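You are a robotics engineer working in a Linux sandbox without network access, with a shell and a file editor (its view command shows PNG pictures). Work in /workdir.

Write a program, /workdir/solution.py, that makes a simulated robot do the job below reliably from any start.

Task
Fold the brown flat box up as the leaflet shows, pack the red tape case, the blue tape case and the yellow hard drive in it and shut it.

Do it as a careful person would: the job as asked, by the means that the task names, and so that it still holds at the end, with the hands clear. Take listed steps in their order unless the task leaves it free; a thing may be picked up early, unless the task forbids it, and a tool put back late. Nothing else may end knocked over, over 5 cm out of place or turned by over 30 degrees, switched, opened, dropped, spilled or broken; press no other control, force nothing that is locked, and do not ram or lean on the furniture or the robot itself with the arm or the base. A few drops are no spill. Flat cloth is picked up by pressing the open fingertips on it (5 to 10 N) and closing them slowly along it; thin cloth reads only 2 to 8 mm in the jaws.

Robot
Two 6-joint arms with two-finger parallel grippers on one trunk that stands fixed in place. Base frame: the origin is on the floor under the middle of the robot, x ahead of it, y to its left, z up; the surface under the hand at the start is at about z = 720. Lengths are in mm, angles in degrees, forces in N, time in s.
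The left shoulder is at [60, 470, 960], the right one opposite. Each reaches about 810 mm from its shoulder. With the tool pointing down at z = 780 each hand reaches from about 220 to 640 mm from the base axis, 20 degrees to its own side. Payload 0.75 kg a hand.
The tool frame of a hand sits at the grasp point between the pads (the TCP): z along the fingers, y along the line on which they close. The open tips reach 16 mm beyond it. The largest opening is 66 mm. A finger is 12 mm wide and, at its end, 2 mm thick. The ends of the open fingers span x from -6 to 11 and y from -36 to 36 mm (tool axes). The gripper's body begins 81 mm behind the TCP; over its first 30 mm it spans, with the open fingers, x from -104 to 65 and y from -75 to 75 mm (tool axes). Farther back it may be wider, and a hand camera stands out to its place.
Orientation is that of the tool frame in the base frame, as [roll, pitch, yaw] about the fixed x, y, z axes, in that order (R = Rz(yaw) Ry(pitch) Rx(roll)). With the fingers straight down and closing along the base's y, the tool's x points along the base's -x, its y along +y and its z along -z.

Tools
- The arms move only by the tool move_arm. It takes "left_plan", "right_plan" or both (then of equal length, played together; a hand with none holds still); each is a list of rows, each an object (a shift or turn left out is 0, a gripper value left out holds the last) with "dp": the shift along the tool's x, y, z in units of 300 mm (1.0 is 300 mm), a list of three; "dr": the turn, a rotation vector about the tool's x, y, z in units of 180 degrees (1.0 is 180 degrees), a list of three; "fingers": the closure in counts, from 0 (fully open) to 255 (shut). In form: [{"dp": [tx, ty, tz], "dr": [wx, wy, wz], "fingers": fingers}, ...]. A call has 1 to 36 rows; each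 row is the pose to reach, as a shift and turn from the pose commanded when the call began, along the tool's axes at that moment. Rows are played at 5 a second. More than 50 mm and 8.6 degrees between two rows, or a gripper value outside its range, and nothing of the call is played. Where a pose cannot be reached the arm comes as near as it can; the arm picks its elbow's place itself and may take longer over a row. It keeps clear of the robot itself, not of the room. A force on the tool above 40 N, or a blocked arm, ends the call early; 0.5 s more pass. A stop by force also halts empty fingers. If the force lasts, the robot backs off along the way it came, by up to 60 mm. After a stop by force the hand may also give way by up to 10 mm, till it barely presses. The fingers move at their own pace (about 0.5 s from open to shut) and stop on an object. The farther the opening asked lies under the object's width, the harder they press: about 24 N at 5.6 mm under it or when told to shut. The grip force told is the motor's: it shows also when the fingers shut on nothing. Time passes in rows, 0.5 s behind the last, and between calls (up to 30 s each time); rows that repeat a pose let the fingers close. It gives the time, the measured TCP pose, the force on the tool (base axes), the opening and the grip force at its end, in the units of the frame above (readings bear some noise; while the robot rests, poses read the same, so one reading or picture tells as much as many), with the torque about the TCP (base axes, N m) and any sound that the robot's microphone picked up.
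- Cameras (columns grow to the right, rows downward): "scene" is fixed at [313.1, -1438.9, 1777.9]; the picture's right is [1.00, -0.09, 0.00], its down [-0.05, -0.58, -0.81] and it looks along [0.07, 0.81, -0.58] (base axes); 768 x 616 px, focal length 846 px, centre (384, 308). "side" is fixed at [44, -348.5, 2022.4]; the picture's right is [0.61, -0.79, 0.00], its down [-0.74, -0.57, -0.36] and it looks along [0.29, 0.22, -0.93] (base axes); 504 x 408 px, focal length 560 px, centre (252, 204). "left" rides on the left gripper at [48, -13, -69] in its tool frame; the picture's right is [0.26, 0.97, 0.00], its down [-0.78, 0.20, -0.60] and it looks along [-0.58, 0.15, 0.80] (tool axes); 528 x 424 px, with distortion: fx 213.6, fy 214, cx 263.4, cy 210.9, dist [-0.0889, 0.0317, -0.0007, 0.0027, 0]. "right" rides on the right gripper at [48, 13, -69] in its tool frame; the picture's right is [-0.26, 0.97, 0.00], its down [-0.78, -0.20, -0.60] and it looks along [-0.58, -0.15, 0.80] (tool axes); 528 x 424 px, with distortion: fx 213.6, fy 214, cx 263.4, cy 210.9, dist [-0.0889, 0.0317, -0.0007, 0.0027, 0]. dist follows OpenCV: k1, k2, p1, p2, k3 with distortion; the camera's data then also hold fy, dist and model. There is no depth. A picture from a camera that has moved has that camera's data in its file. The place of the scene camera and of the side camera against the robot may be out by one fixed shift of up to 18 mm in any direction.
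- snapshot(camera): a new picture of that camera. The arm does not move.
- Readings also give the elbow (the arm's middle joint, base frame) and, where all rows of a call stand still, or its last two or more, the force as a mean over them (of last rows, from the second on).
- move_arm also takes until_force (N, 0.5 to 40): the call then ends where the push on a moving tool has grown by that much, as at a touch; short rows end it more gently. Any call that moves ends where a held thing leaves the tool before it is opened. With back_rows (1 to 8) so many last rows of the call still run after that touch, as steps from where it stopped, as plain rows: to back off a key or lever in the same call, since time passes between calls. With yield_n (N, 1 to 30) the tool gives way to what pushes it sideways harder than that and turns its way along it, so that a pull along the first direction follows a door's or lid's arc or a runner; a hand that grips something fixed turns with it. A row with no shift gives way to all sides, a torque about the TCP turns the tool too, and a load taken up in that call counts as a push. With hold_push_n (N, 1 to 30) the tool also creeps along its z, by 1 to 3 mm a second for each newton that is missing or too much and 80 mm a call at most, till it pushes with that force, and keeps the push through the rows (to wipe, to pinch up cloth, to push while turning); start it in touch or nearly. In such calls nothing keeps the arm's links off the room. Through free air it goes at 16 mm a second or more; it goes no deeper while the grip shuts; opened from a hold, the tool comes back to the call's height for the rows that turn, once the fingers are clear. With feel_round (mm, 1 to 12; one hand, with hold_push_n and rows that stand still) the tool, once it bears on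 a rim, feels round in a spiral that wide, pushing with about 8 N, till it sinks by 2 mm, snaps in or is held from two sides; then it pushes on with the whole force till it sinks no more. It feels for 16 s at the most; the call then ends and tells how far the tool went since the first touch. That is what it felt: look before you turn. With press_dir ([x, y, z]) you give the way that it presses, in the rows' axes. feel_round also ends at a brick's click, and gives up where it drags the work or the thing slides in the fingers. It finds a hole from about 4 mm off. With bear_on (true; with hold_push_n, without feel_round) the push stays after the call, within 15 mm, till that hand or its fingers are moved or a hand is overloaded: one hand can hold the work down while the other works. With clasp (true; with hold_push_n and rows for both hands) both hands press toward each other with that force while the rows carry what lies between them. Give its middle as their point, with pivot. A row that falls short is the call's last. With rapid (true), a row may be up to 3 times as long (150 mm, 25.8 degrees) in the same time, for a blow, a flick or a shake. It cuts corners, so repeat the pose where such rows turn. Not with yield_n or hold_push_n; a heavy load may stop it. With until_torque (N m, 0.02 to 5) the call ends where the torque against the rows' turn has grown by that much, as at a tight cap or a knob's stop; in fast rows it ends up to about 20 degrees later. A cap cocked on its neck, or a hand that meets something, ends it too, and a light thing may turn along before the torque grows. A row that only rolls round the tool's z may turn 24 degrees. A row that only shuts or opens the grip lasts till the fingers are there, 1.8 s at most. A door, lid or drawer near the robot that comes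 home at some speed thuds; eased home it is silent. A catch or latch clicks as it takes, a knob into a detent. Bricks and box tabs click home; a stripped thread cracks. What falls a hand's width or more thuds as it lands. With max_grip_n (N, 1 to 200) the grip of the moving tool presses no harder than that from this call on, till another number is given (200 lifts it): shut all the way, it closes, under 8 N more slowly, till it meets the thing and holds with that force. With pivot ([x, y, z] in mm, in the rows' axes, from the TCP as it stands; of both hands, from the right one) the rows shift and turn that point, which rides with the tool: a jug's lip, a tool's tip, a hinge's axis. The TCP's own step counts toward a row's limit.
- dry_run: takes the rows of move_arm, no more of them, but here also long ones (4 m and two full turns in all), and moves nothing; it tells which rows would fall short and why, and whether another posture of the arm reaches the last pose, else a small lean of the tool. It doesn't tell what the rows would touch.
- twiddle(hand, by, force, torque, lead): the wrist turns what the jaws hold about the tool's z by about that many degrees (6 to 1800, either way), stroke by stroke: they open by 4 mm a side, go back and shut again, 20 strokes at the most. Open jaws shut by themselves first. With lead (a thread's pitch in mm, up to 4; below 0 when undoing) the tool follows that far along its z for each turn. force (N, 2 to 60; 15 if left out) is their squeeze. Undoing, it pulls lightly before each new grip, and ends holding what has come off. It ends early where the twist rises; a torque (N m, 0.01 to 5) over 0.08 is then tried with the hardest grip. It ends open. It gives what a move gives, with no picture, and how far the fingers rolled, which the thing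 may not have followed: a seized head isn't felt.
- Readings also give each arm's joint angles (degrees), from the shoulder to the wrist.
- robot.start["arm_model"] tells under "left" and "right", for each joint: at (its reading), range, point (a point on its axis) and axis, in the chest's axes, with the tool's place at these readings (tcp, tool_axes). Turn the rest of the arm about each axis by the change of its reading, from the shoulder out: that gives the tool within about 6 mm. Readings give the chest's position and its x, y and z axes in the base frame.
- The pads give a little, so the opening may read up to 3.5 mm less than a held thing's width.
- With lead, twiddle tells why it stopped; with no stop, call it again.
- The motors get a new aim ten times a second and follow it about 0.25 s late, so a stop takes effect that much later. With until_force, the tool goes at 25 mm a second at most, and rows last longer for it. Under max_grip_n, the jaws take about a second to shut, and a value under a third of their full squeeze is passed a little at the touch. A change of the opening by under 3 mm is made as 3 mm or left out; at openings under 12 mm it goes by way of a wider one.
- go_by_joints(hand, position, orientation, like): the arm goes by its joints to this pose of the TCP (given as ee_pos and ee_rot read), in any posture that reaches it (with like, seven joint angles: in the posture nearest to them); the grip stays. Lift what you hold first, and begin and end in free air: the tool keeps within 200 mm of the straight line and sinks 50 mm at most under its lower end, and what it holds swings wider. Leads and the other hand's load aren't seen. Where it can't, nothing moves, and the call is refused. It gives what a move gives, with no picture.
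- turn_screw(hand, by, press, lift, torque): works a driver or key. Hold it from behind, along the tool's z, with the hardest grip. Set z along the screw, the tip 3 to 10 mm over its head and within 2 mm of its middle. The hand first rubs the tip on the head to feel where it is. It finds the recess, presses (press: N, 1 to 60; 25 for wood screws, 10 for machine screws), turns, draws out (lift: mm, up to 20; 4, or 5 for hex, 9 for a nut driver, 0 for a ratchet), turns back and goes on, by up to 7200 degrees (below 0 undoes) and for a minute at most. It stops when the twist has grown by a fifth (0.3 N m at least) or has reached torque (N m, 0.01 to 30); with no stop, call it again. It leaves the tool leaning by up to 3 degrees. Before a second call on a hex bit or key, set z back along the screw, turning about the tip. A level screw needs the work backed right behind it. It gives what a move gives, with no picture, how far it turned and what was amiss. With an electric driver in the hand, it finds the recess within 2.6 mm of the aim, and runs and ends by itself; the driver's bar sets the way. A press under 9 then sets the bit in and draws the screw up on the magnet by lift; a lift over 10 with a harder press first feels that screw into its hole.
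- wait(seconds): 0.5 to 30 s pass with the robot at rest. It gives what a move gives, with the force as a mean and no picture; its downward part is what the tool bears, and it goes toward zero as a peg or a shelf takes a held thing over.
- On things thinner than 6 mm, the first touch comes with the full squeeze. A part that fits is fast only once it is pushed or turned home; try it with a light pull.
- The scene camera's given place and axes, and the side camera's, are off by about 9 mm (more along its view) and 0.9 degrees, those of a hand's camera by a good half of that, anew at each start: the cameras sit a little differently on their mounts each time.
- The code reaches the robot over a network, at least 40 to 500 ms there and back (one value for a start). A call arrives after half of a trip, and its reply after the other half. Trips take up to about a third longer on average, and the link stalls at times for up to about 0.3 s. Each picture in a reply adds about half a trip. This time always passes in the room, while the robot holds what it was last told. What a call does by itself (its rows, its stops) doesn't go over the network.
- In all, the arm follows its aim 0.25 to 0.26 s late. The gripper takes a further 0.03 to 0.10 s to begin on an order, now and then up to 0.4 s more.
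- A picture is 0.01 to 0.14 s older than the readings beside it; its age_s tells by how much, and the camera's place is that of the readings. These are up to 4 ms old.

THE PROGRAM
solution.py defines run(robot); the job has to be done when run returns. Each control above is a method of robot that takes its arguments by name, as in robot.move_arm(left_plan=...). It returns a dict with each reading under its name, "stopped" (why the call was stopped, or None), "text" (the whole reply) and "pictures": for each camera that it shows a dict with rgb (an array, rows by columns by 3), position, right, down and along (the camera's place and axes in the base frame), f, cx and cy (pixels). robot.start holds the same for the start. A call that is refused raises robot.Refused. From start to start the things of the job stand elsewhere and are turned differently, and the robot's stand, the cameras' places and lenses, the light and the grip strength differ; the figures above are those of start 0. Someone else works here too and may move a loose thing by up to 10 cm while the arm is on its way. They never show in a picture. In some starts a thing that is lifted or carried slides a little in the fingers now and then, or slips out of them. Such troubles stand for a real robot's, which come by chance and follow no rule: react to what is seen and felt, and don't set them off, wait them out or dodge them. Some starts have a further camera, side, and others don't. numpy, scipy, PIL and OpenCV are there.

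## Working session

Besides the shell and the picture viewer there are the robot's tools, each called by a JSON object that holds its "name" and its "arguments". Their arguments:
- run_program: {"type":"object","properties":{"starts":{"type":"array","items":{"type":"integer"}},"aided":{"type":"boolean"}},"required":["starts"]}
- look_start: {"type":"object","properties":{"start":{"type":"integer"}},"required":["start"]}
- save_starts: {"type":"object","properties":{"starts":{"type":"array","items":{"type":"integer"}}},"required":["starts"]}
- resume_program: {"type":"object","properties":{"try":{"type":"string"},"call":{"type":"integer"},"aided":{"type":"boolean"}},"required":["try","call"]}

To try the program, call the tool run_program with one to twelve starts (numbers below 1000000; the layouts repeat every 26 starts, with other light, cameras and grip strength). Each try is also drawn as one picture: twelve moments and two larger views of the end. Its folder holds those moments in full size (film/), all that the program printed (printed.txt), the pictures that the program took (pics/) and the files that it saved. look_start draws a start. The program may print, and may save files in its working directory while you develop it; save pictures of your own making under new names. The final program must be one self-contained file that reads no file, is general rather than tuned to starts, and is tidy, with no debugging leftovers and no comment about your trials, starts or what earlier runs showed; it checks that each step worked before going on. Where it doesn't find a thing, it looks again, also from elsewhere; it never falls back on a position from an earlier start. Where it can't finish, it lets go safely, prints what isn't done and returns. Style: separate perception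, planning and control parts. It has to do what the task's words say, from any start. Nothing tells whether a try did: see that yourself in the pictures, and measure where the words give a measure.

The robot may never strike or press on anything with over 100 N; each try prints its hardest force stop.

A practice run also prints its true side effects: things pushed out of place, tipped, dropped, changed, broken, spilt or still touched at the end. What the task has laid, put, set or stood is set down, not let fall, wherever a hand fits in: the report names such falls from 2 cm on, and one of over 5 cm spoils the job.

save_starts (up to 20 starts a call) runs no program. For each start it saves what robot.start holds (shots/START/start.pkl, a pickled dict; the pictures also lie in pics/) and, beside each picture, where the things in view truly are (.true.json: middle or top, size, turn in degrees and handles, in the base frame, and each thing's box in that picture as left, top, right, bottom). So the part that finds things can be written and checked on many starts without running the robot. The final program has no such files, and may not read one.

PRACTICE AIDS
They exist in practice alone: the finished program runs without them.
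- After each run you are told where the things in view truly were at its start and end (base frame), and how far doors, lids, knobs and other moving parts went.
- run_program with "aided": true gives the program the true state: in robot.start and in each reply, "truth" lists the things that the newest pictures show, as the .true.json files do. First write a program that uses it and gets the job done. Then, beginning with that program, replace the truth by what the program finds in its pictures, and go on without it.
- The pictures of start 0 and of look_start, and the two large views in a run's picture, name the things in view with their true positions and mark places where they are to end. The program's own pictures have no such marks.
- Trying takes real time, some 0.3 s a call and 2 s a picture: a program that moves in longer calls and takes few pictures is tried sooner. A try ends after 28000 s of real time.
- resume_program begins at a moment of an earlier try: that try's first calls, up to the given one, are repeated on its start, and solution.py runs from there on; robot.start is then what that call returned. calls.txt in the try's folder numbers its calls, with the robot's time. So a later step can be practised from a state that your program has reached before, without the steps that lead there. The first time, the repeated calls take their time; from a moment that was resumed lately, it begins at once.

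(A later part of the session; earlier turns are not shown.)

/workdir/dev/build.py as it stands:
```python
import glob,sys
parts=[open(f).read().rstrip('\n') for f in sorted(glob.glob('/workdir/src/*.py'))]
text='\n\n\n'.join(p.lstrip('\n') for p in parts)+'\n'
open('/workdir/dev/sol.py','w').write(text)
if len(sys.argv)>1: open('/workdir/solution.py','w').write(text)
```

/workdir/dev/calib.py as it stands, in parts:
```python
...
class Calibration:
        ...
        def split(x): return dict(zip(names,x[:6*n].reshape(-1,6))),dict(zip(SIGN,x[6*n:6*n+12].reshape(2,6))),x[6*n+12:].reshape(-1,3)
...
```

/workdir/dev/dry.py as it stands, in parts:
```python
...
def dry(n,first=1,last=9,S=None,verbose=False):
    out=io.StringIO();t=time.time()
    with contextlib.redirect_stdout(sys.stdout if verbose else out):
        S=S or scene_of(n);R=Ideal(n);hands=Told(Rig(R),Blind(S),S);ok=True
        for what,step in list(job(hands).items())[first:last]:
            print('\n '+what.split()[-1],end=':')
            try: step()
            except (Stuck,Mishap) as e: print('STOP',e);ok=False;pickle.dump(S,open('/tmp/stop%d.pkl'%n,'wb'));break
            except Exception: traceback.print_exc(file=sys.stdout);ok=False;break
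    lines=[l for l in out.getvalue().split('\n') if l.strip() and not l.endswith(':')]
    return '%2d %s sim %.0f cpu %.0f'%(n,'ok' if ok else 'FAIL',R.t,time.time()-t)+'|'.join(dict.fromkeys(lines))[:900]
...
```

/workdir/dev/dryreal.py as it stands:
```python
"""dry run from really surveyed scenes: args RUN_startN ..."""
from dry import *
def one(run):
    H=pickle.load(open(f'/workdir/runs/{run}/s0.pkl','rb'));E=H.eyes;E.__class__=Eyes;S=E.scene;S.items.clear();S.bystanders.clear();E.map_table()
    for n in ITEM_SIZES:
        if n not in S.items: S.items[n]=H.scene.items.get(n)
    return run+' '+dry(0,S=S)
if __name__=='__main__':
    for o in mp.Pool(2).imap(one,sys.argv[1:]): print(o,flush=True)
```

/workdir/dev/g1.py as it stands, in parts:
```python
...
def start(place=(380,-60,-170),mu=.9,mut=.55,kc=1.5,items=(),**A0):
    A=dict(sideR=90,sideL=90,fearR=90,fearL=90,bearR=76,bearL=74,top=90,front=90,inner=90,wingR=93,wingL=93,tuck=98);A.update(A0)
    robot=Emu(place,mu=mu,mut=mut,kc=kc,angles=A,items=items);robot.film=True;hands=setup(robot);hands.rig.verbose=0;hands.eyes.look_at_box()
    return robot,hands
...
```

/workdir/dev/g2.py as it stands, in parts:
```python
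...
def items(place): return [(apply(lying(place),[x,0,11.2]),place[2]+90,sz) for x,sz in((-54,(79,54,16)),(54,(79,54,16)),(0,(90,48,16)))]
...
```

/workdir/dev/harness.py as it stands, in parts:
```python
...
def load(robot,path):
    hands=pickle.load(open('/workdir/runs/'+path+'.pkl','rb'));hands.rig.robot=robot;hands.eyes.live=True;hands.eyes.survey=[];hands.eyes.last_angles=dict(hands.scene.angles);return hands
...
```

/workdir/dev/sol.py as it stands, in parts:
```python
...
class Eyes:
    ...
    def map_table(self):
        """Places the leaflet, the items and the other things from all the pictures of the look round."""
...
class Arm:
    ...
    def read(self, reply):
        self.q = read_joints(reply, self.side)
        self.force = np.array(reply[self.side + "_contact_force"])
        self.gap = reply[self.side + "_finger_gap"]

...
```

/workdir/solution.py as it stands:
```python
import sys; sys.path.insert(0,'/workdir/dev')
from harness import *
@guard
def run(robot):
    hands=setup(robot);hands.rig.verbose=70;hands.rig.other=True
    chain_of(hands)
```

```bash
cd /workdir/dev; export OMP_NUM_THREADS=1 OPENBLAS_NUM_THREADS=1; cat /tmp/dryreal.txt | cut -c1-1000 | head -5; pkill -f dryreal; python3 build.py; cat > /tmp/d1.py <<'E'
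from dryreal import *
H=pickle.load(open(f'/workdir/runs/{sys.argv[1]}/s0.pkl','rb'));E=H.eyes;E.__class__=Eyes;S=E.scene;S.items.clear();S.bystanders.clear();E.map_table()
dry(0,S=S,verbose=True,last=2)
E
PYTHONPATH=.:$PYTHONPATH python3 /tmp/d1.py 073_start55 2>&1 | tail -12
```

```text
073_start53  0 ok sim 990 cpu 49 in: r>386,-96,173| wall: r>341,-111,189 r>327,-91,173| flaps: r>357,-91,197| ears: r>363,-84,189
073_start55  0 FAIL sim 0 cpu 0  File "/workdir/dev/dry.py", line 81, in dry|    try: step()|         ~~~~^^|  File "/workdir/dev/sol.py", line 2611, in fold_sides|    self.fold_flap(name, 85, 160)|    ~~~~~~~~~~~~~~^^^^^^^^^^^^^^^|  File "/workdir/dev/sol.py", line 2607, in fold_flap|    self.bend_to(name, goal, attempt, f"fold the {name} up", 14)|    ~~~~~~~~~~~~^^^^^^^^^^^^^^^^^^^^^^^^^^^^^^^^^^^^^^^^^^^^^^^^|  File "/workdir/dev/sol.py", line 2597, in bend_to|    self.until(lambda: self.scene.bend(name) >= goal, lenient, what, tries, FRONT if name == "front" else (name,))|    ~~~~~~~~~~^^^^^^^^^^^^^^^^^^^^^^^^^^^^^^^^^^^^^^^^^^^^^^^^^^^^^^^^^^^^^^^^^^^^^^^^^^^^^^^^^^^^^^^^^^^^^^^^^^^^|  File "/workdir/dev/sol.py", line 2529, in until|    attempt()|    ~~~~~~~^^|  File "/workdir/dev/sol.py", line 2594, in lenient|  File "/workdir/dev/sol.py", line 2603, in attempt|    plan = self.hands.prepare(Step(list(flap_plans(

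 up: r>403,-98,165
```

```bash
cd /workdir/dev; export OMP_NUM_THREADS=1 OPENBLAS_NUM_THREADS=1; sed -i 's/except Exception: traceback.print_exc(file=sys.stdout);ok=False;break/except Exception: print(traceback.format_exc()[-500:]);ok=False;break/' dry.py; cat > /tmp/d1.py <<'E'
from dryreal import *
import dry as D
H=pickle.load(open(f'/workdir/runs/{sys.argv[1]}/s0.pkl','rb'));E=H.eyes;E.__class__=Eyes;S=E.scene;S.items.clear();S.bystanders.clear();E.map_table()
print(list(S.items))
for n in ITEM_SIZES:
    if n not in S.items: S.items[n]=H.scene.items.get(n);print(n,S.items[n])
print(dry(0,S=S,last=2))
E
PYTHONPATH=.:$PYTHONPATH python3 /tmp/d1.py 073_start55 2>&1 | tail -12
```

```text
['red tape case', 'yellow hard drive']
blue tape case None
 0 FAIL sim 0 cpu 0 up:    ~~~~~~~~~~~~~~~^^|  File "/workdir/dev/sol.py", line 493, in obstacles|    loose = {name: item_block(name, T) for name, T in self.items.items() if name not in self.packed}|                   ~~~~~~~~~~^^^^^^^^^|  File "/workdir/dev/sol.py", line 428, in item_block|    return Block(foot @ pose(UP * half[2]), half)|                 ~~~~~^~~~~~~~~~~~~~~~~~~~|ValueError: matmul: Input operand 0 does not have enough dimensions (has 0, gufunc core with signature (n?,k),(k,m?)->(n?,m?) requires 1)
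```

```bash
cd /workdir/dev; export OMP_NUM_THREADS=1 OPENBLAS_NUM_THREADS=1; sed -i 's/S=E.scene;S.items.clear()/S=E.scene;old=dict(S.items);S.items.clear()/; s/H.scene.items.get(n)/old[n]/' dryreal.py; (nohup python3 dryreal.py 074_start61 074_start54 074_start72 073_start64 074_start82 073_start55 074_start68 074_start69 074_start70 074_start73 074_start75 074_start57 073_start58 073_start59 073_start60 073_start62 073_start63 073_start67 > /tmp/dryreal.txt 2>&1 &) ; cat build.py; cat > lint.py <<'E'
import ast,re,collections
src=open('/workdir/dev/sol.py').read();tree=ast.parse(src)
uses=collections.Counter()
for n in ast.walk(tree):
    if isinstance(n,ast.Name) and isinstance(n.ctx,ast.Load): uses[n.id]+=1
    if isinstance(n,ast.Attribute) and isinstance(n.ctx,ast.Load): uses[n.attr]+=1
defs=[]
for n in tree.body:
    if isinstance(n,(ast.FunctionDef,ast.ClassDef)): defs.append(n.name)
    if isinstance(n,ast.ClassDef): defs+=[m.name for m in n.body if isinstance(m,ast.FunctionDef)]+[t.id for m in n.body if isinstance(m,ast.Assign) for t in ast.walk(m) if isinstance(t,ast.Name) and isinstance(t.ctx,ast.Store)]
    if isinstance(n,ast.Assign): defs+=[t.id for x in n.targets for t in ast.walk(x) if isinstance(t,ast.Name)]
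    if isinstance(n,(ast.Import,ast.ImportFrom)): defs+=[a.asname or a.name for a in n.names]
print('unused',[d for d in defs if not uses[d] and not d.startswith('__')])
print('dups',[d for d,c in collections.Counter(n.name for n in tree.body if isinstance(n,(ast.FunctionDef,ast.ClassDef))).items() if c>1])
for f in ast.walk(tree):
    if isinstance(f,ast.FunctionDef):
        st={n.id for n in ast.walk(f) if isinstance(n,ast.Name) and isinstance(n.ctx,ast.Store)}|{a.arg for a in f.args.args};ld={n.id for n in ast.walk(f) if isinstance(n,ast.Name) and isinstance(n.ctx,ast.Load)}
        if st-ld-{'_','self'}: print('unused local',f.name,st-ld-{'_','self'})
L=[len(l) for l in src.split('\n')];print('lines',len(L),'>120',sum(x>120 for x in L),'>130',sum(x>130 for x in L),'max',max(L))
print('lambda assignments',len(re.findall(r'^\s*\w+ = lambda',src,re.M)))
E
python3 lint.py
```

```text
import glob,sys
parts=[open(f).read().rstrip('\n') for f in sorted(glob.glob('/workdir/src/*.py'))]
text='\n\n\n'.join(p.lstrip('\n') for p in parts)+'\n'
open('/workdir/dev/sol.py','w').write(text)
if len(sys.argv)>1: open('/workdir/solution.py','w').write(text)
unused ['run']
dups []
unused local search {'row'}
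unused local strength {'rims'}
lines 3071 >120 70 >130 21 max 169
lambda assignments 19
```

```bash
cd /workdir; sed -n 175,480p src/50_motions.py
```

```text
def ear_plans(name, start):
    across, along = -1 if "left" in name else 1, -1 if "front" in name else 1
    for tilt, slant, flip in itertools.product((0, 15, 26, 35), (0, -15, -30, 12), (1, -1)):
        lean = from_rotvec(tilt * np.cross(UP, [across * sin(slant), along * cos(slant), 0]))
        keys = ear_way(name, (lean, flip), np.linspace(start, EAR_END, 5))
        for side in SIDES if tilt or not slant else ():
            yield Plan(side, [keys[0].above(HOVER + 10), *keys, keys[2].above(HOVER + 10)], tilt / 10 + abs(slant) / 20, (lean, flip))


# ---- a front ear has to stand square, or it rides on the front wall and levers its side out. Jaws across the side
# draw it round, and press it against that side

def ear_pinch(jaws, rest, gap):
    clear = 99 + 45 * cos(rest) / sin(rest) + 20 * abs(sin(jaws.lean))
    stops = [(max(clear, 95), -34, 0, 54), (70, -32, 0, 50), (48, -22, 4, 34), (48, -gap, 10, gap)]
    return [jaws.inner_at((out, 20), tilt, opening).moved(pose([0, -along, 0])) for along, out, tilt, opening in stops]


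def ear_pinch_plans(name, rest):
    for jaws, cost in jaw_styles(PANELS[name].parent, (0,), (0, 14, -14, 26, -26)):
        keys = ear_pinch(jaws, rest, 14)
        yield from (Plan(side, [keys[0].above(HOVER), *keys, keys[1].above(HOVER)], cost, jaws) for side in SIDES)


# ---- a back ear has to stand square, or the back wall catches under it. A stick bends it on, once the sides are fast

SQUARE_END = 169.0


def ear_squaring(name, R, angles):
    across = -1 if "left" in name else 1
    outward = lambda angle: np.array([across * cos(angle), sin(angle), 0])
    skin = (np.vstack([FINGER_SKIN, FINGER_SKIN * [1, -1, 1]]) - TIP) @ R.T
    skin = skin[skin[:, 2] < 19]
    return [Key(tips_at([101.5 * across, 73.2, 24] + 38 * outward(angle + 90)
                        + (CARD / 2 - (skin @ outward(angle)).min()) * outward(angle), R), 0.0) for angle in angles]


def ear_squaring_plans(name, rest):
    for R, cost in stick_styles((0, 20, 35)):
        keys = ear_squaring(name, R, np.linspace(rest - 16, SQUARE_END - 12, 4))
        keys = [keys[0].above(HOVER), *keys, keys[1].above(HOVER)]
        yield from (Plan(side, keys, cost, R, (PANELS[name].parent,)) for side in SIDES)


# ---- the front: wall, wall top and inner wall roll over the ears

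FRONT_LEANS = (0, 12, -12, 24, -24, 34, -34)


def on_inner_wall(bend, radius):
    """A point of the inner wall's outer face while the front wall stands; 'bend' is that of both upper creases."""
    return (np.array([0, CARD / 2 + 42.9]) + 6.9 * heading(90 + min(bend, 90))
            + radius * heading(90 + bend) + CARD / 2 * heading(bend))


def front_lift(jaws, top):
    """Jaws that hold the raised inner wall draw the front wall up from the table."""
    keys = []
    for angle in np.linspace(0, 60, 7):
        slope = max(top, 42) + angle * 0.8
        middle = np.array([0, CARD / 2]) + 42.9 * heading(angle) + 25 * heading(slope)
        keys.append(jaws.inner_at(middle - 15 * heading(slope - 90), slope - 90, 30.0, min(angle, 8) * heading(angle + 90)))
    return keys


def front_lift_plans(top):
    for jaws, cost in jaw_styles("front", (0, 20, -20), FRONT_LEANS):
        keys = front_lift(jaws, top)
        yield Plan("left", [backed_off(keys[0], 60), keys[0], keys[3], keys[-1], backed_off(keys[3], 50)], cost, jaws)


BACKING = 24.0      # the height at which a fingertip backs the standing front wall


def front_raise(jaws, rest):
    """Jaws that lean outward take the bent front between them, and the lower tip raises the wall."""
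    tilt = np.interp(rest, [20, 50], [-32, -40])
    under = on_flap(41, rest) + 9 * heading(tilt)
    under[1] = max(under[1], 3.0)
    keys = [jaws.outer_at(under + back * heading(90 + tilt), tilt, OPEN) for back in (75, 20, 0)]
    for t in np.linspace(0, 1, 7):
        angle, radius = rest + (90 - rest) * t, np.interp(t, [0.3, 1], [33, BACKING])
        push = min(0.3 + 3 * t, 1) * 240 / radius * heading(angle + 90) - 4 * t * heading(angle)
        keys.append(jaws.outer_at(on_flap(radius, angle), tilt + (-52 - tilt) * t, OPEN, push))
    return keys


ROLL_PUSHES = {60: (-10, -3), 80: (-8, -7), 100: (-6, -8), 120: (-4, -7)}


def front_roll(jaws):
    """The inner tip rolls the inner wall over, while the outer one backs the front wall."""
    keys = []
    for bend, (out, up) in ROLL_PUSHES.items():
        key = jaws.between(on_inner_wall(bend, np.interp(bend, [80, 120], [27, 32])), (CARD / 2, BACKING))
        keys.append(key._replace(push=jaws.crease[:3, :3] @ [out, 0, up], at=0.0))
    return keys


class Squeeze(NamedTuple):
    """The jaws take the rolled front near its foot, and draw the tabs over the floor into their slots.

    The inner tip has to stay on the wall's face: below the edge, the wall would wedge itself against the finger.
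    """
    down: list
    shut: list
    rock: list
    seat: list

    @classmethod
    def of(cls, jaws, height=9.0):
        def key(middle, gap, push, tilt=0):
            return jaws.inner_at(np.add(middle, [0, height]) - gap / 2 * heading(tilt), tilt, gap, push)._replace(at=0.0)
        return cls([key((-17, 12), 37, (-3, -7)), key((-13, 7), 29, (0, -8)), key((-10.5, 0), 24, (0, -8))],
                   [key((-8, 0), 18, (6, 0), -2), key((-5, 0), 0, (14, 0), -6)],
                   [key((-4, 0), 0, (14, 0), 2), key((-4, 0), 0, (14, 0), -10)],
                   [key((-4, -2), 0, (4, -11), 3)])


def front_plans(rest):
    for jaws, cost in jaw_styles("front", (0,), FRONT_LEANS):
        squeeze = Squeeze.of(jaws)
        keys = front_raise(jaws, rest)[::3] + front_roll(jaws)[::2] + squeeze.down[2:] + squeeze.seat
        yield Plan("left", keys + [keys[-1].above(HOVER)], cost, jaws)


# ---- the back wall and the lid

def lid_lift(style, angles):
    """Fingertips that pinch a wing carry the lid round the back wall's crease; the wing turns between them."""
    (across, flip, least), frame, keys = style[:3], crease_frame("back"), []
    for angle in angles:
        pinch, slope = np.array([0, CARD / 2]) + 125 * heading(angle) + 17 * heading(angle + 90), max(least, angle + 50)
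        push = (3 * heading(angle) + 2.5 * heading(angle + 90)) * min(angle / 10, 1)
        R = axes([-cos(slope), 0, -sin(slope)], [0, flip, 0])
        keys.append(Key(tips_at([pinch[0], -96 * across, pinch[1]], R), 28.0, np.array([push[0], 0, push[1]])).moved(frame))
    return keys


def lid_lift_plans(rest):
    for style in itertools.product((1, -1), (1, -1), (90, 72, 108), (90, 80, 70)):
        keys = lid_lift(style, np.linspace(rest, style[3], 4))
        keys = [backed_off(keys[0], HOVER), *keys, backed_off(keys[2], 45)]
        yield from (Plan(side, keys, abs(style[2] - 90) / 15 + (90 - style[3]) / 3, style) for side in SIDES)


def on_lid(turn, radius):
    """A point of the lid's outer face; 'turn' is the bend of the back wall's crease and the lid's together."""
    return (np.array([0, CARD / 2]) + 43.1 * heading(min(turn, 90)) + radius * heading(turn)
            + CARD / 2 * heading(turn - 90))


AJAR = 160.0        # here the wings are in, and the tuck flap can still pass over the front wall
LID_MOMENT = 320.0  # N mm


def lid_sweep(jaws, turns):
    """One fingertip takes the lid over, and slides toward its crease; the other comes to stand behind the back wall."""
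    keys, tilt = [], -36
    for turn in turns:
        radius = np.interp(turn, [95, 130], [105, 45])
        gap = np.interp(turn, [105, 135], [0, (CARD / 2 + 1 - on_lid(AJAR, 45)[0]) / cos(tilt)])
        keys.append(jaws.inner_at(on_lid(turn, radius), tilt, gap, LID_MOMENT / radius * heading(turn + 90)))
    return keys


def lid_sweep_plans(rest):
    for jaws, cost in jaw_styles("back", (0,)):
        keys = lid_sweep(jaws, np.linspace(rest - 22, AJAR, 6))
        yield Plan("right", [backed_off(keys[0], 110), *keys, backed_off(keys[-1], 50)], cost, jaws)


def turn_under(jaws, tool, gap):
    """How far the lid is turned while it bears on the inner fingertip of these jaws."""
    out, _, up = apply(inv(jaws.crease) @ tool, TIP - [0, jaws.flip * gap / 2, 0])
    return atan2(up - WALL - CARD / 2, out) % 360


TUCK_TILT, TUCK_RADIUS, TUCK_IN, TUCKED = -40.0, 22.0, 103.0, 169.0


def lid_corner(turn):
    """The tuck flap's crease, seen from the front wall's."""
    return np.array([-153.0, WALL]) + 143 * heading(180 - turn)


def on_tuck(jaws, turn, bend, spare=0.0, push=(0, 0)):
    """Jaws round the lid's corner: the outer tip is on the tuck flap, the inner one on the lid or 'spare' from it."""
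    along, normal = 180 - turn - bend, heading(270 - turn)
    point = TUCK_RADIUS * heading(along) + CARD / 2 * heading(along + 90)
    gap = (TUCK_RADIUS + CARD / 2) / -(heading(TUCK_TILT) @ normal) + spare
    return jaws.outer_at(lid_corner(turn) + point, TUCK_TILT, gap, push)._replace(at=0.0)


def on_shut_lid(jaws):
    return jaws.inner_at((-26, WALL + CARD / 2), -30, 0)


def stop_plans(tuck):
    """A shut hand that bears on the front wall's top, so that the box can neither tip nor slide. It can also tuck
    the flap in and press the lid home."""
    for jaws, cost in jaw_styles("front", (0,), FRONT_LEANS[:5]):
        key = jaws.inner_at((-2, WALL + CARD / 2), TUCK_TILT, 0)
        keys = [backed_off(key, 70), on_tuck(jaws, AJAR, tuck - 30, 16), on_tuck(jaws, TUCKED, TUCK_IN), on_shut_lid(jaws)]
        yield Plan("left", [key.above(HOVER), *keys, key], cost, jaws)


def lid_press_plans():
    for R, cost in stick_styles((0, 20, 35)):
        key = stick_on([0, -48, WALL + CARD / 2], R)
        yield from (Plan(side, [key.above(HOVER + 25), key], cost) for side in SIDES)


# ---- packing: the tape cases go in with room for the fingers, and are pushed apart for the drive

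SLOTS = (50.0, -50.0)       # where the tape cases are set down, along the box's x
PACKED_Y = 3.0
SPREAD = 48.0
WING_ROOM = 89.0            # beyond this an item is in the way of a wing of the lid
DRAG, BOARD_DRAG = 7.0, 20.0        # the forces on an item and on the work board when they are drawn along


def item_grips():
    """The ways to take an item across its width, in its own frame, each with its cost."""
    for lean, spin in itertools.product((0, 14, -14, 26, -26, 36, -36), (0, 180)):
        yield tips_at([0, 0, 8], ry(lean) @ DOWN @ rz(spin)), abs(lean) / 8


def carrying_way(start, goal, turn):
    """The poses of an item from where it lies to where it is to lie. It goes no higher than it must."""
    a, b = np.array([*start[:3, 3], place_of(start)[2]]), np.array([*goal[:3, 3], place_of(start)[2] + turn])
    near = max(1 - 150 / np.linalg.norm(b[:2] - a[:2]), 0)
    stops = [(0, 0, a[2]), (0, 0, a[2] + 26), (near / 2, 0.4, TABLE + 46), (near, 0.8, TABLE + 60), (1, 1, TABLE + 60),
             (1, 1, b[2])]
    return [lying([*(a + (b - a) * t)[:2], a[3] + turn * u], z) for t, u, z in stops]


def carry_plans(scene, name, goal):
    """Plans in the box's frame that take an item to a goal, which it may reach either way round."""
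    start = inv(scene.box) @ scene.items[name]
    least = wrap(place_of(goal)[2] - place_of(start)[2], 180)
    for (grip, cost), turn in itertools.product(item_grips(), (least, least - 180 * np.sign(least))):
        way = [inv(scene.box) @ T @ grip for T in carrying_way(scene.items[name], scene.box @ goal, turn)]
        keys = [Key(raised(way[0], HOVER), OPEN), *(Key(T, 60.0) for T in way), Key(raised(way[-1], HOVER + 10), 60.0)]
        yield from (Plan(side, keys, cost + abs(turn) / 60, (grip, turn), ("lid", "tuck")) for side in SIDES)


def spread_plans():
    for grip, cost in item_grips():
        key = Key(lying([0, PACKED_Y, 90], CARD) @ grip, SPREAD)
        yield from (Plan(side, [key.above(HOVER + 10), key], cost, None, ("lid", "tuck")) for side in SIDES)


def item_sticks(name):
    """The ways to set a stick on an item, in its own frame, each with its cost."""
    return [(stick_on(UP * ITEM_SIZES[name][2], R), cost) for R, cost in stick_styles((0, 22, 32, 40))]


def board_grips():
    """The ways to set open fingertips on the work board astride an item, in its frame, each with its cost."""
    return [(Key(raised(grip, 6 * abs(grip[2, 0]) - 8), OPEN), cost) for grip, cost in item_grips()]


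def drag_plans(scene, name, shift, touches):
    """Plans in the box's frame that draw a hand along from one of these touches at an item."""
    start, end = (inv(scene.box) @ pose(way) @ scene.items[name] for way in (0, shift))
    for touch, cost in touches:
        keys = [touch.moved(start).above(HOVER), touch.moved(start), touch.moved(end).above(26), touch.moved(end).above(HOVER)]
        yield from (Plan(side, keys, cost, touch, tuple(CREASES)) for side in SIDES)


# ---- a standing wall as a handle

def wall_grip(jaws, angle):
    """Jaws astride a wall; they set it upright as they shut."""
    upright = np.clip(angle, 84, 94)
    return jaws.outer_at(on_flap(24, upright) + (11 + 0.6 * max(upright - angle, 0)) * heading(upright - 90), upright - 90,
                         25 + 0.6 * abs(upright - angle))


def wall_grip_plans(scene):
    for name in ("right side", "left side"):
        if scene.angles[name] > 62:
            for jaws, cost in jaw_styles(name, (0, 35, -35), (0, 20, -20)):
                key = wall_grip(jaws, scene.angles[name])
                yield from (Plan(side, [key.above(HOVER), key], cost) for side in SIDES)


# ---- looking: the fingers hide the lower half of a hand's picture

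CAMERA = np.array([48.0, 0.0, -70.0])
SIGHT = unit([-0.3, 0, 1])


def look_plans(target, distances=(250, 200), tilts=(0, 20, 38, 52)):
    """Open hands whose cameras look at a point. The style of each is the camera's place."""
    for (R, cost), distance in itertools.product(stick_styles(tilts), distances):
        eye = np.asarray(target, float) - R @ SIGHT * distance
        key = Key(pose(eye - R @ CAMERA, R), OPEN)
        yield from (Plan(side, [key], cost / 4 + (distances[0] - distance) / 25, eye, tuple(PANELS)) for side in SIDES)
```

```bash
cd /workdir/dev; cat > wrap.py <<'E'
"""wraps long lines of src inside brackets; the AST stays the same"""
import ast,glob,io,tokenize
W=120
def once(text,skip):
    lines=text.split('\n');toks=list(tokenize.generate_tokens(io.StringIO(text).readline));stack=[];cands={}
    for a,b in zip(toks,toks[1:]):
        if a.type==tokenize.OP and a.string in '([{': stack.append(a.end[1])
        elif a.type==tokenize.OP and a.string in ')]}': stack.pop()
        if stack and a.end[0]==b.start[0] and len(lines[a.end[0]-1])>W and a.end[1]<=W and b.start[1]>a.end[1]:
            r={'for':0,'if':1,'or':1,'and':1.5,'else':2,'+':3,'-':3}.get(b.string,2 if a.string==',' else None)
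            if b.string=='for' and lines[a.end[0]-1][:b.start[1]].strip().startswith('for'): r=0.5
            if r is not None and b.type!=tokenize.COMMENT and not (a.string==',' and toks[toks.index(a)-2].string=='for') and stack[-1]+len(lines[a.end[0]-1])-b.start[1]<=W: cands.setdefault(a.end[0],[]).append((len(stack)*4+r,-a.end[1],b.start[1],stack[-1]))
    for n,l in enumerate(lines,1):
        if len(l)>W and l not in skip:
            if n not in cands: skip.add(l);continue
            _,e,s,ind=min(cands[n]);lines[n-1]=l[:-e]+'\n'+' '*ind+l[s:];print(lines[n-1]);return '\n'.join(lines)
for f in sorted(glob.glob('/workdir/src/*.py')):
    t0=t=open(f).read();skip=set()
    while (n:=once(t,skip)): t=n
    assert ast.dump(ast.parse(t))==ast.dump(ast.parse(t0));open(f,'w').write(t)
    for l in skip: print('!!',f[13:],l)
E
cp -r ../src /tmp/src_before_wrap; python3 wrap.py > /tmp/wrap.txt; grep -v '^!!' /tmp/wrap.txt | cut -c1-125; grep '^!!' /tmp/wrap.txt
```

```text
    return q if near is None else near + min((wrap(q - near), wrap(flipped(q) - near)),
                                             key=lambda step: np.abs(step).sum())
        cells = np.clip((points[..., :2] - self.corner) / self.PITCH + 0.5, 0,
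                        np.array(self.room.shape) - 1).astype(int)
        distortion, self.centre = np.array(picture.get("dist", np.zeros(5))), np.array([picture["cx"],
                                                                                        picture["cy"]]) - 0.5
        rgba = cv2.undistort(rgba, lens(picture["f"], picture.get("fy", picture["f"])), distortion, None,
                             lens(self.focal, self.focal))
        self.card = ramp(0.5 * x + 0.87 * y, 0.07, 0.17) * ramp(y - 0.35 * x, 0,
                                                                0.08) * (1 - self.colours["yellow"]) * self.lit
        return np.zeros(pixels.shape[:-1]) if rows is None else cv2.remap(image, rows, None,
                                                                          cv2.INTER_LINEAR).reshape(pixels.shape[:-1])
    xs, ys, yaws = (m + np.arange(-(span // step), span // step + 1) * step
                    for m, span, step in zip(middle, spans, steps))
        for row, yaw in zip(totals.setdefault(view.camera.tobytes(), np.zeros((len(yaws), len(moved)))), yaws
                            if len(points) else ()):
            row += view.sample(suits,
                               view.pixels(moved + (points @ rz(yaw).T @ view.camera[:3, :3]).astype("f4"))).sum(1)
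            here, *nudged = (shape.poses(x + change[:count] + step)
                             for step in np.vstack([np.zeros(count), np.eye(count) * 0.01]))
    return Fit(x + change[:count], [view.camera for view in views], H,
               np.diag(np.linalg.inv(H + np.diag(prior)))[:count] ** 0.5,
    return np.max([np.where(inside(PANELS[name].outline, cells), index, -1) for index, name in enumerate(NAMES)],
                  0).reshape(320, 510)
    return np.array([[a + (b - a) * (i + 0.5) / n, unit(b - a)] for a, b, n in legs for i in range(n)]).transpose(1, 0,
                                                                                                                  2)
                        if len(set(panel_at(point + grid((-2.5, 2.5), (-2.5, 2.5), [0])))) == 1
                        and panel_at(point) >= 0])
            strength = self.strength(view, pixels, normals, rims, np.arange(-1, 1.1, 0.5)
                                     if view.name in SIDES else np.arange(-0.5, 0.6, 0.5))
            total += (ramp(strength.max(1), 0.2, 1)
                      - np.where(cut, 0.4, 0.25)) @ (np.minimum(lengths / 2, 1) / sharing[cell])
            total -= 0.8 * np.where(bright, view.sample(view.dull, pixels),
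                                    view.sample(view.bare, pixels)) @ np.abs(facing)
        inner, outer = (on_panels(poses, RIM_PANEL[rim], (RIM_POINTS + UP * CARD / 2 + RIM_OUT * out)[rim])
                        for out in (-margin, margin))
    possible = [(-64 if name in EARS else -6) < angle < (112 if name == "inner" else 104)
                and (name not in FRONT or can_rest({**dict(zip(CREASES, x[3:])), name: angle}))
    scores = np.convolve(np.pad(scores, 1, "edge"), [0.2, 0.6, 0.2],
                         "valid") - np.log1p(((angles - x[index]) / doubt) ** 2)
        readings.append((BoxShape(CREASES).agreement(x, views) - 2 * len(readings),
                         min(map(leads.get, touched), default=99), x))
            x[3 + CREASES.index(name)], _ = scan_crease(views, x, name, (12 if name in SCAN_STEPS else 24)
                                                        if touched else 180, 2)
            bright = ramp(light / (np.percentile(light[colour > 0.8], 60) if (colour > 0.8).sum() > 30 else 100), 0.3,
                          0.9)
        chosen = (view.sample(view.known, view.project(there)) > 0.9) & ~behind_card(self.panels, view.camera[:3, 3],
                                                                                     there)
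        found = best_from(guesses
                          + [search(self.probes(views, 3), place, (12, 12, 20), (3, 3, 4))[0] for place in rough])
        self.spread = np.array([np.repeat([3.5, 0.35] if name in SIDES else [12, 0.7], 3) for name in self.mounts]
                               + [[1.5] * 6] * 2)
        covariance = np.linalg.inv(information + 1e-6 * np.eye(6)) + np.diag(np.repeat([0.5, 0.1] if name in SIDES
                                                                                       else [0.3, 0.02], 3) ** 2)
                weight @ numbers_of(inv(lying(x[:3]) @ seen) @ self.camera(name, joints)) for name, joints, seen,
                                                                           weight in self.sightings])
            solids += arm_solids(side, shot.joints[side] + self.calibration.offset(side),
                                 shot.gaps[side])[:2 if side == shot.name else None]
        return [self.view(self.shot(name))
                for name in [*filter(faces, SIDES), *filter(self.calibration.count, self.fixed)]]
        x, _ = find_box(shape, [view], BoxShape.numbers(self.scene), (54, 54, 8)
                        if shot.name in SIDES else (135, 135, 8))
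            places = [x[:3]
                      for x, score in (find_box(BoxShape(), [view], x, (110, 110, 24)) for view in views) if score > 25]
        found = fit(BoxShape(), views, x, np.array([3, 3, 1] + [6 if name in loose else 0.1 for name in CREASES]),
                    (4, 2, 2))
    return jaws.between((-7, CARD), (outer, 0)) if rest <= FLAT else jaws.between((max(outer - 64, -length), CARD),
                                                                                  (outer, 2))
        outer = np.array([101.5 * across, 73.2 * along,
                          9 + 6 * abs(R[2, 0])]) + 43 * outward(angle + 90) + 1.5 * outward(angle)
            yield Plan(side, [keys[0].above(HOVER + 10), *keys, keys[2].above(HOVER + 10)], tilt / 10 + abs(slant) / 20,
                       (lean, flip))
        keys.append(jaws.inner_at(middle - 15 * heading(slope - 90), slope - 90, 30.0,
                                  min(angle, 8) * heading(angle + 90)))
            return jaws.inner_at(np.add(middle, [0, height]) - gap / 2 * heading(tilt), tilt, gap,
                                 push)._replace(at=0.0)
        keys.append(Key(tips_at([pinch[0], -96 * across, pinch[1]], R), 28.0,
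                        np.array([push[0], 0, push[1]])).moved(frame))
        keys = [backed_off(key, 70), on_tuck(jaws, AJAR, tuck - 30, 16), on_tuck(jaws, TUCKED, TUCK_IN),
                on_shut_lid(jaws)]
        keys = [touch.moved(start).above(HOVER), touch.moved(start), touch.moved(end).above(26),
                touch.moved(end).above(HOVER)]
    return jaws.outer_at(on_flap(24, upright) + (11 + 0.6 * max(upright - angle, 0)) * heading(upright - 90),
                         upright - 90,
        self.poses = np.array([[key.pose for key in (plan.keys + plan.keys[-1:] * longest)[:longest]]
                               for plan in self.plans])
        queue = sorted((self.costs[index] - min(rooms[index], COMFORT), index, None)
                       for index in np.flatnonzero(rooms >= needed))
        self.holds = {side: Options(plans, scene)
                      for side in SIDES if (plans := [plan for plan in step.hold if plan.side == side])}
        holds, best, best_score = {side: options.ranked(scene, needed)
                                   for side, options in self.holds.items()}, None, -np.inf
                cost, room = work.plan.cost + hold.plan.cost, min(work.room, hold.room, COMFORT,
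                                                                  self.hand_gap(work, hold) - 22)
    others = [other
              for key, other in scene.obstacles().items() if key not in (name, support)] + scene.panel_blocks(PANELS)
        return ((board.distance(core + shift) < 0).all()
                if support else (core + shift)[:, 0].min() > scene.edge) and all(
            size = max(max(*np.divide(apart(last.pose, key.pose), (step, turn)),
                           np.linalg.norm(key.push - last.push) / 7)
        self.rig.follow(side, [key, key.above(3), free.above(6), free.above(12), free.above(height)], step=20,
                        max_grip_n=200)
        return fingers[:, 2].min() < TABLE + 70 or min(block.distance(fingers).min()
                                                       for block in self.scene.panel_blocks(PANELS)) < 25
        return not self.hold or (choice.plan.side != self.hold.side
                                 and choice.shape.distance_to_arm(self.arms[self.hold.side].shape) > 25)
            if self.look_round(middle_of(self.scene, touched), touched,
                               lambda views: self.eyes.study_box(views, touched, wide)):
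                if (later and self.make_room(room_for(self.scene, [step, *later]))
                    or self.make_room(room_for(self.scene, [step]))
                        or not pick
                    and (self.make_room(room_for(self.scene, [step]), SCANT) or self.draw_board_aside(step))):
        self.rig.follow(side, [key.pressing(press).moved(lying(place)) for place in way], step=16, turn=4,
                        fingers=False)
LOCKED = {"front": 89.0, "top": 81.0, "inner": 97.0,
          **dict.fromkeys(["left side", "right side", "left front ear", "right front ear"], 90.0)}
        jaws = self.hands.prepare(Step(list(front_lift_plans(top)), REAR_HOLDS),
                                  Step(list(front_plans(28)), REAR_HOLDS)).style
FRONT_HOLDS = [plan._replace(cost=plan.cost + 5)
               for plan in hold_plans([(0, -98), (0, -145), (50, -145), (-50, -145)], ["left"])]
            self.until(lambda: np.abs(self.corners(name)[:, 0]).max() < WING_ROOM, lambda: self.draw_in(name),
                       f"draw the {name} in", 4)
        return apply(inv(self.scene.box) @ self.scene.items[name],
                     grid((-0.5, 0.5), (-0.5, 0.5), [0]) * [length, width, 0])
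!! 40_views.py                 slope = np.column_stack([normals, -(normals * local[:, :2]).sum(1) / local[:, 2]]) * (view.focal / local[:, 2] / noise)[:, None]
!! 42_shapes.py     """The fit of the trusted panels to the views, near where x has the box or else farther off. None if there is none."""
!! 42_shapes.py             x[3 + CREASES.index(name)], leads[name] = scan_crease(views, x, name, 180 if name in touched and name not in leads else 34, 25 if name in touched else 8)
!! 42_shapes.py         """The rim of corrugated card is dark: the light falls at its inner side, and may rise again at its outer one."""
!! 42_shapes.py     return ((panel_at(eyes + share[..., None] * rays) == np.arange(len(poses))[:, None]) & (share > 0) & (share < farthest)).any(0)
!! 45_eyes.py             self.greys[shot.name].append(np.median(tints[np.argsort(tints.sum(1))][len(tints) // 20:len(tints) * 2 // 5], 0))
!! 60_control.py         """Moves the hands in time through their keys (in the base frame), by about 'step' mm and 'turn' degrees a row."""
!! 80_fold.py         """Works on a crease until it rests at a goal. An attempt that ends just short of the goal lowers it a little."""
```

```bash
cd /workdir; cp /tmp/src_before_wrap/*.py src/; cat src/40_views.py; grep -n -B3 -A1 '.\{121,\}' src/20_arms.py src/10_geometry.py; cat /tmp/dryreal.txt | cut -c1-330
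```

```text
# ======================================================================================================
# Perception: pictures, and two ways to find a known shape in them
# ======================================================================================================

def ramp(x, low, high):
    return np.clip((x - low) / (high - low), 0, 1)


class View:
    """A picture freed of distortion, the pose of its camera, and maps (0 to 1) of what its pixels look like."""

    def __init__(self, name, picture, camera, grey):
        self.name, self.camera = name, camera
        self.slack = np.repeat([1.5, 0.35] if name in SIDES else [1.2, 0.03], 3)     # how well that pose is known
        distortion, self.centre = np.array(picture.get("dist", np.zeros(5))), np.array([picture["cx"], picture["cy"]]) - 0.5
        self.focal = picture["f"] * (0.94 if distortion.any() else 1.0)
        lens = lambda fx, fy: np.array([[fx, 0, self.centre[0]], [0, fy, self.centre[1]], [0, 0, 1]])
        rgba = np.dstack([picture["rgb"], np.ones(picture["rgb"].shape[:2])]).astype("f4")
        rgba = cv2.undistort(rgba, lens(picture["f"], picture.get("fy", picture["f"])), distortion, None, lens(self.focal, self.focal))
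        red, green, blue, filled = cv2.split(cv2.GaussianBlur(rgba, (0, 0), 0.8))
        self.known = cv2.erode((filled > 0.99).astype("f4"), np.ones((5, 5)), borderValue=0)
        self.channels = red, green, blue
        self.light, self.lit = 0.6 * red + 0.4 * green, ramp(np.maximum(red, blue), 22, 45)
        self.tint = np.log(np.dstack([(red + 6) / (green + 6), (green + 6) / (blue + 6)])) - np.float32(grey)
        x, y = cv2.split(self.tint)
        self.colours = {"red": ramp(x - 1.2 * np.abs(y), 0.12, 0.35) * self.lit,
                        "blue": ramp(-x - y, 0.16, 0.4) * ramp(-y, 0.05, 0.15) * self.lit,
                        "yellow": ramp(y - 1.6 * np.abs(x), 0.22, 0.42) * self.lit}
        self.card = ramp(0.5 * x + 0.87 * y, 0.07, 0.17) * ramp(y - 0.35 * x, 0, 0.08) * (1 - self.colours["yellow"]) * self.lit
        level = np.percentile(self.light[self.card > 0.8], 70) if (self.card > 0.8).sum() > 500 else 190.0
        self.white = ramp(self.light / level, 0.75, 0.95) * ramp(np.hypot(x, y), 0.16, 0.1)
        self.shade = ramp(self.light / level, 0.4, 0.2)
        self.foreign = cv2.dilate(np.max([self.white, *self.colours.values()], 0), np.ones((3, 3)))
        self.hide([], 0)

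    def pixels(self, local):
        """Where points, given in the camera's frame, lie in the picture."""
        return local[..., :2] * (self.focal / np.maximum(local[..., 2:], 1e-3)) + self.centre

    def project(self, points):
        return self.pixels(apply(inv(self.camera), points))

    def sample(self, image, pixels):
        """The values of a map at some pixels; zero outside the picture."""
        rows = np.clip(pixels, -9, 9999).astype("f4").reshape(len(pixels), -1, 2) if pixels.size else None
        return np.zeros(pixels.shape[:-1]) if rows is None else cv2.remap(image, rows, None, cv2.INTER_LINEAR).reshape(pixels.shape[:-1])

    def hide(self, solids, margin):
        """Marks as unknown what lies behind the convex hulls of some sets of points, with a margin in pixels."""
        free = np.ones(self.known.shape, "u1")
        for points in solids:
            local = apply(inv(self.camera), points)
            front, behind = local[local[:, 2] > 8][:, None], local[local[:, 2] <= 8]
            if len(front):
                cuts = front + (behind - front) * (front[..., 2:] - 8) / (front[..., 2:] - behind[:, 2:])
                pixels = self.pixels(np.vstack([front[:, 0], cuts.reshape(-1, 3)]))
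                cv2.fillConvexPoly(free, cv2.convexHull(pixels.round().astype("i4")), 0)
        self.known = self.known * cv2.erode(free, cv2.getStructuringElement(cv2.MORPH_ELLIPSE, (2 * margin + 1,) * 2))
        self.plain = self.known * ramp(self.foreign, 0.8, 0.5)      # either the box or what it stands on
        self.bare = self.plain * (self.lit - self.card)
        self.dull = np.maximum(self.bare, self.plain * self.shade)      # not card that faces the light

    def slopes(self, image, pixels, normals, offsets):
        """How a map falls across some edges, at several distances from them; and its mean there."""
        across = np.concatenate([offsets[:1] - [1, 0.5], offsets, offsets[-1:] + [0.5, 1]])
        places = pixels[:, None] + across[:, None] * normals[:, None]
        along = 2 * normals[:, None, ::-1] * [1, -1]
        profile = sum(self.sample(image, places + k * along) for k in (-1, 0, 1)) / 3
        return profile[:, :-4] - profile[:, 4:], (profile[:, :-4] + profile[:, 4:]) / 2


class Probe(NamedTuple):
    """Points that ride on a thing, and the map of a view that tells how well each pixel suits them."""
    view: View
    points: np.ndarray
    suits: np.ndarray


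def search(probes, middle, spans, steps, play=0):
    """The level place (x, y, yaw) near a middle at which the probes collect the most, and how much that is.

    The views may disagree on the place by 'play' steps.
    """
    xs, ys, yaws = (m + np.arange(-(span // step), span // step + 1) * step for m, span, step in zip(middle, spans, steps))
    shifts, totals = grid(xs, ys, [TABLE]).reshape(len(xs), len(ys), 3), {}
    for view, points, suits in probes:
        moved = apply(inv(view.camera), shifts).reshape(-1, 1, 3).astype("f4")
        for row, yaw in zip(totals.setdefault(view.camera.tobytes(), np.zeros((len(yaws), len(moved)))), yaws if len(points) else ()):
            row += view.sample(suits, view.pixels(moved + (points @ rz(yaw).T @ view.camera[:3, :3]).astype("f4"))).sum(1)
    totals = np.reshape(list(totals.values()), (-1, len(yaws), len(xs), len(ys)))
    total = (0.2 * totals + 0.8 * maximum_filter(totals, (1, 1, 2 * play + 1, 2 * play + 1))).sum(0)
    turn, i, j = np.unravel_index(total.argmax(), total.shape)
    return np.array([*shifts[i, j, :2], yaws[turn]]), total.max()


class Edges(NamedTuple):
    """The points of a thing's edges that a camera sees, in the frames of the thing's parts.

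    Each has three places: on the edge, a little farther along it with the outside to the right, and across the rim.
    """
    part: np.ndarray
    places: np.ndarray

    def at(self, poses):
        T = poses[self.part]
        return self.places @ T[:, :3, :3].transpose(0, 2, 1) + T[:, None, :3, 3]

    def drawn(self, view, poses):
        """In a picture: their pixels, their outward normals, their lengths, and the widths of their rims."""
        pixels, onward, beyond = view.project(self.at(poses)).transpose(1, 0, 2)
        lengths = np.linalg.norm(onward - pixels, axis=1) + 1e-9
        normals = (onward - pixels)[:, ::-1] * [-1, 1] / lengths[:, None]
        return pixels, normals, lengths, np.maximum(((beyond - pixels) * normals).sum(1), 0)


class Fit(NamedTuple):
    x: np.ndarray
    cameras: list               # the corrected pose of each view's camera
    information: np.ndarray     # of the pictures, on x and then on each camera's six numbers
    spread: np.ndarray          # how well x is known
    found: int                  # edge points that agree with the pictures
    sought: int

    @property
    def merit(self):
        return 2 * self.found - self.sought


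def match(shape, view, x, reach):
    """The visible edges of a shape, and for each the edge of the picture that lies within a reach (mm) of it."""
    poses = shape.poses(x)
    edges = shape.edges(poses, view)
    pixels, normals, lengths, rims = edges.drawn(view, poses)
    scale = view.focal / np.maximum(apply(inv(view.camera), edges.at(poses)[:, 0])[:, 2], 30)
    reaches = np.clip(reach * scale, 2.0, 30.0)
    offsets = np.arange(-np.ceil(reaches.max(initial=2)), np.ceil(reaches.max(initial=2)) + 0.1, 0.5)
    strength = shape.strength(view, pixels, normals, rims, offsets)
    rows, best = np.arange(len(pixels)), (strength * ramp(np.abs(offsets) / reaches[:, None], 1.6, 0.4)).argmax(1)
    before, peak, after = (strength[rows, np.clip(best + k, 0, len(offsets) - 1)] for k in (-1, 0, 1))
    offset = offsets[best] + np.clip((before - after) / np.minimum(before - 2 * peak + after, -1e-6), -2, 2) / 4
    noise = np.hypot(np.hypot(0.3, 0.35 * scale), (reaches - 2) / 4)
    return edges, pixels + offset[:, None] * normals, normals, ramp(peak, 0.25, 1) * np.minimum(lengths / 3, 1), noise


def fit(shape, views, x, spread, reaches):
    """Moves the numbers x of a shape, and each camera a little, until the shape's edges lie on those in the views."""
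    count, views = len(x), [copy.copy(view) for view in views]
    given, prior = [view.camera for view in views], np.concatenate([spread] + [view.slack for view in views]) ** -2.0
    change = np.zeros(len(prior))
    for reach in reaches:
        matches = [match(shape, view, x + change[:count], reach) for view in views]
        for _ in range(3):
            here, *nudged = (shape.poses(x + change[:count] + step) for step in np.vstack([np.zeros(count), np.eye(count) * 0.01]))
            H, pull, found = np.zeros((len(prior), len(prior))), prior * change, 0
            for index, (view, (edges, aims, normals, weights, noise)) in enumerate(zip(views, matches)):
                points, J = edges.at(here)[:, 0], np.zeros((len(aims), len(prior)))
                local = apply(inv(view.camera), points)
                error = ((view.pixels(local) - aims) * normals).sum(1) / noise
                slope = np.column_stack([normals, -(normals * local[:, :2]).sum(1) / local[:, 2]]) * (view.focal / local[:, 2] / noise)[:, None]
                for column, poses in enumerate(nudged):
                    J[:, column] = ((edges.at(poses)[:, 0] - points) @ view.camera[:3, :3] * slope).sum(1) / 0.01
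                J[:, count + 6 * index:][:, :6] = -np.hstack([slope, np.radians(np.cross(local, slope))])
                share = weights / (1 + (error / 1.5) ** 2) / 8      # neighbouring points err together
                H, pull = H + J.T @ (J * share[:, None]), pull + J.T @ (share * error)
                found += int(((np.abs(error) < 2.5) & (weights > 0.2)).sum())
            change -= np.linalg.solve(H + np.diag(prior), pull)
            for view, camera, shift in zip(views, given, change[count:].reshape(-1, 6)):
                view.camera = camera @ shift_of(shift)
    return Fit(x + change[:count], [view.camera for view in views], H, np.diag(np.linalg.inv(H + np.diag(prior)))[:count] ** 0.5,
               found, sum(len(aims) for _, aims, *_ in matches))
src/20_arms.py-53-    q = solve_joints(side, T)
src/20_arms.py-54-    if np.isnan(q).any():
src/20_arms.py-55-        return None
src/20_arms.py:56:    return q if near is None else near + min((wrap(q - near), wrap(flipped(q) - near)), key=lambda step: np.abs(step).sum())
src/20_arms.py-57-
```

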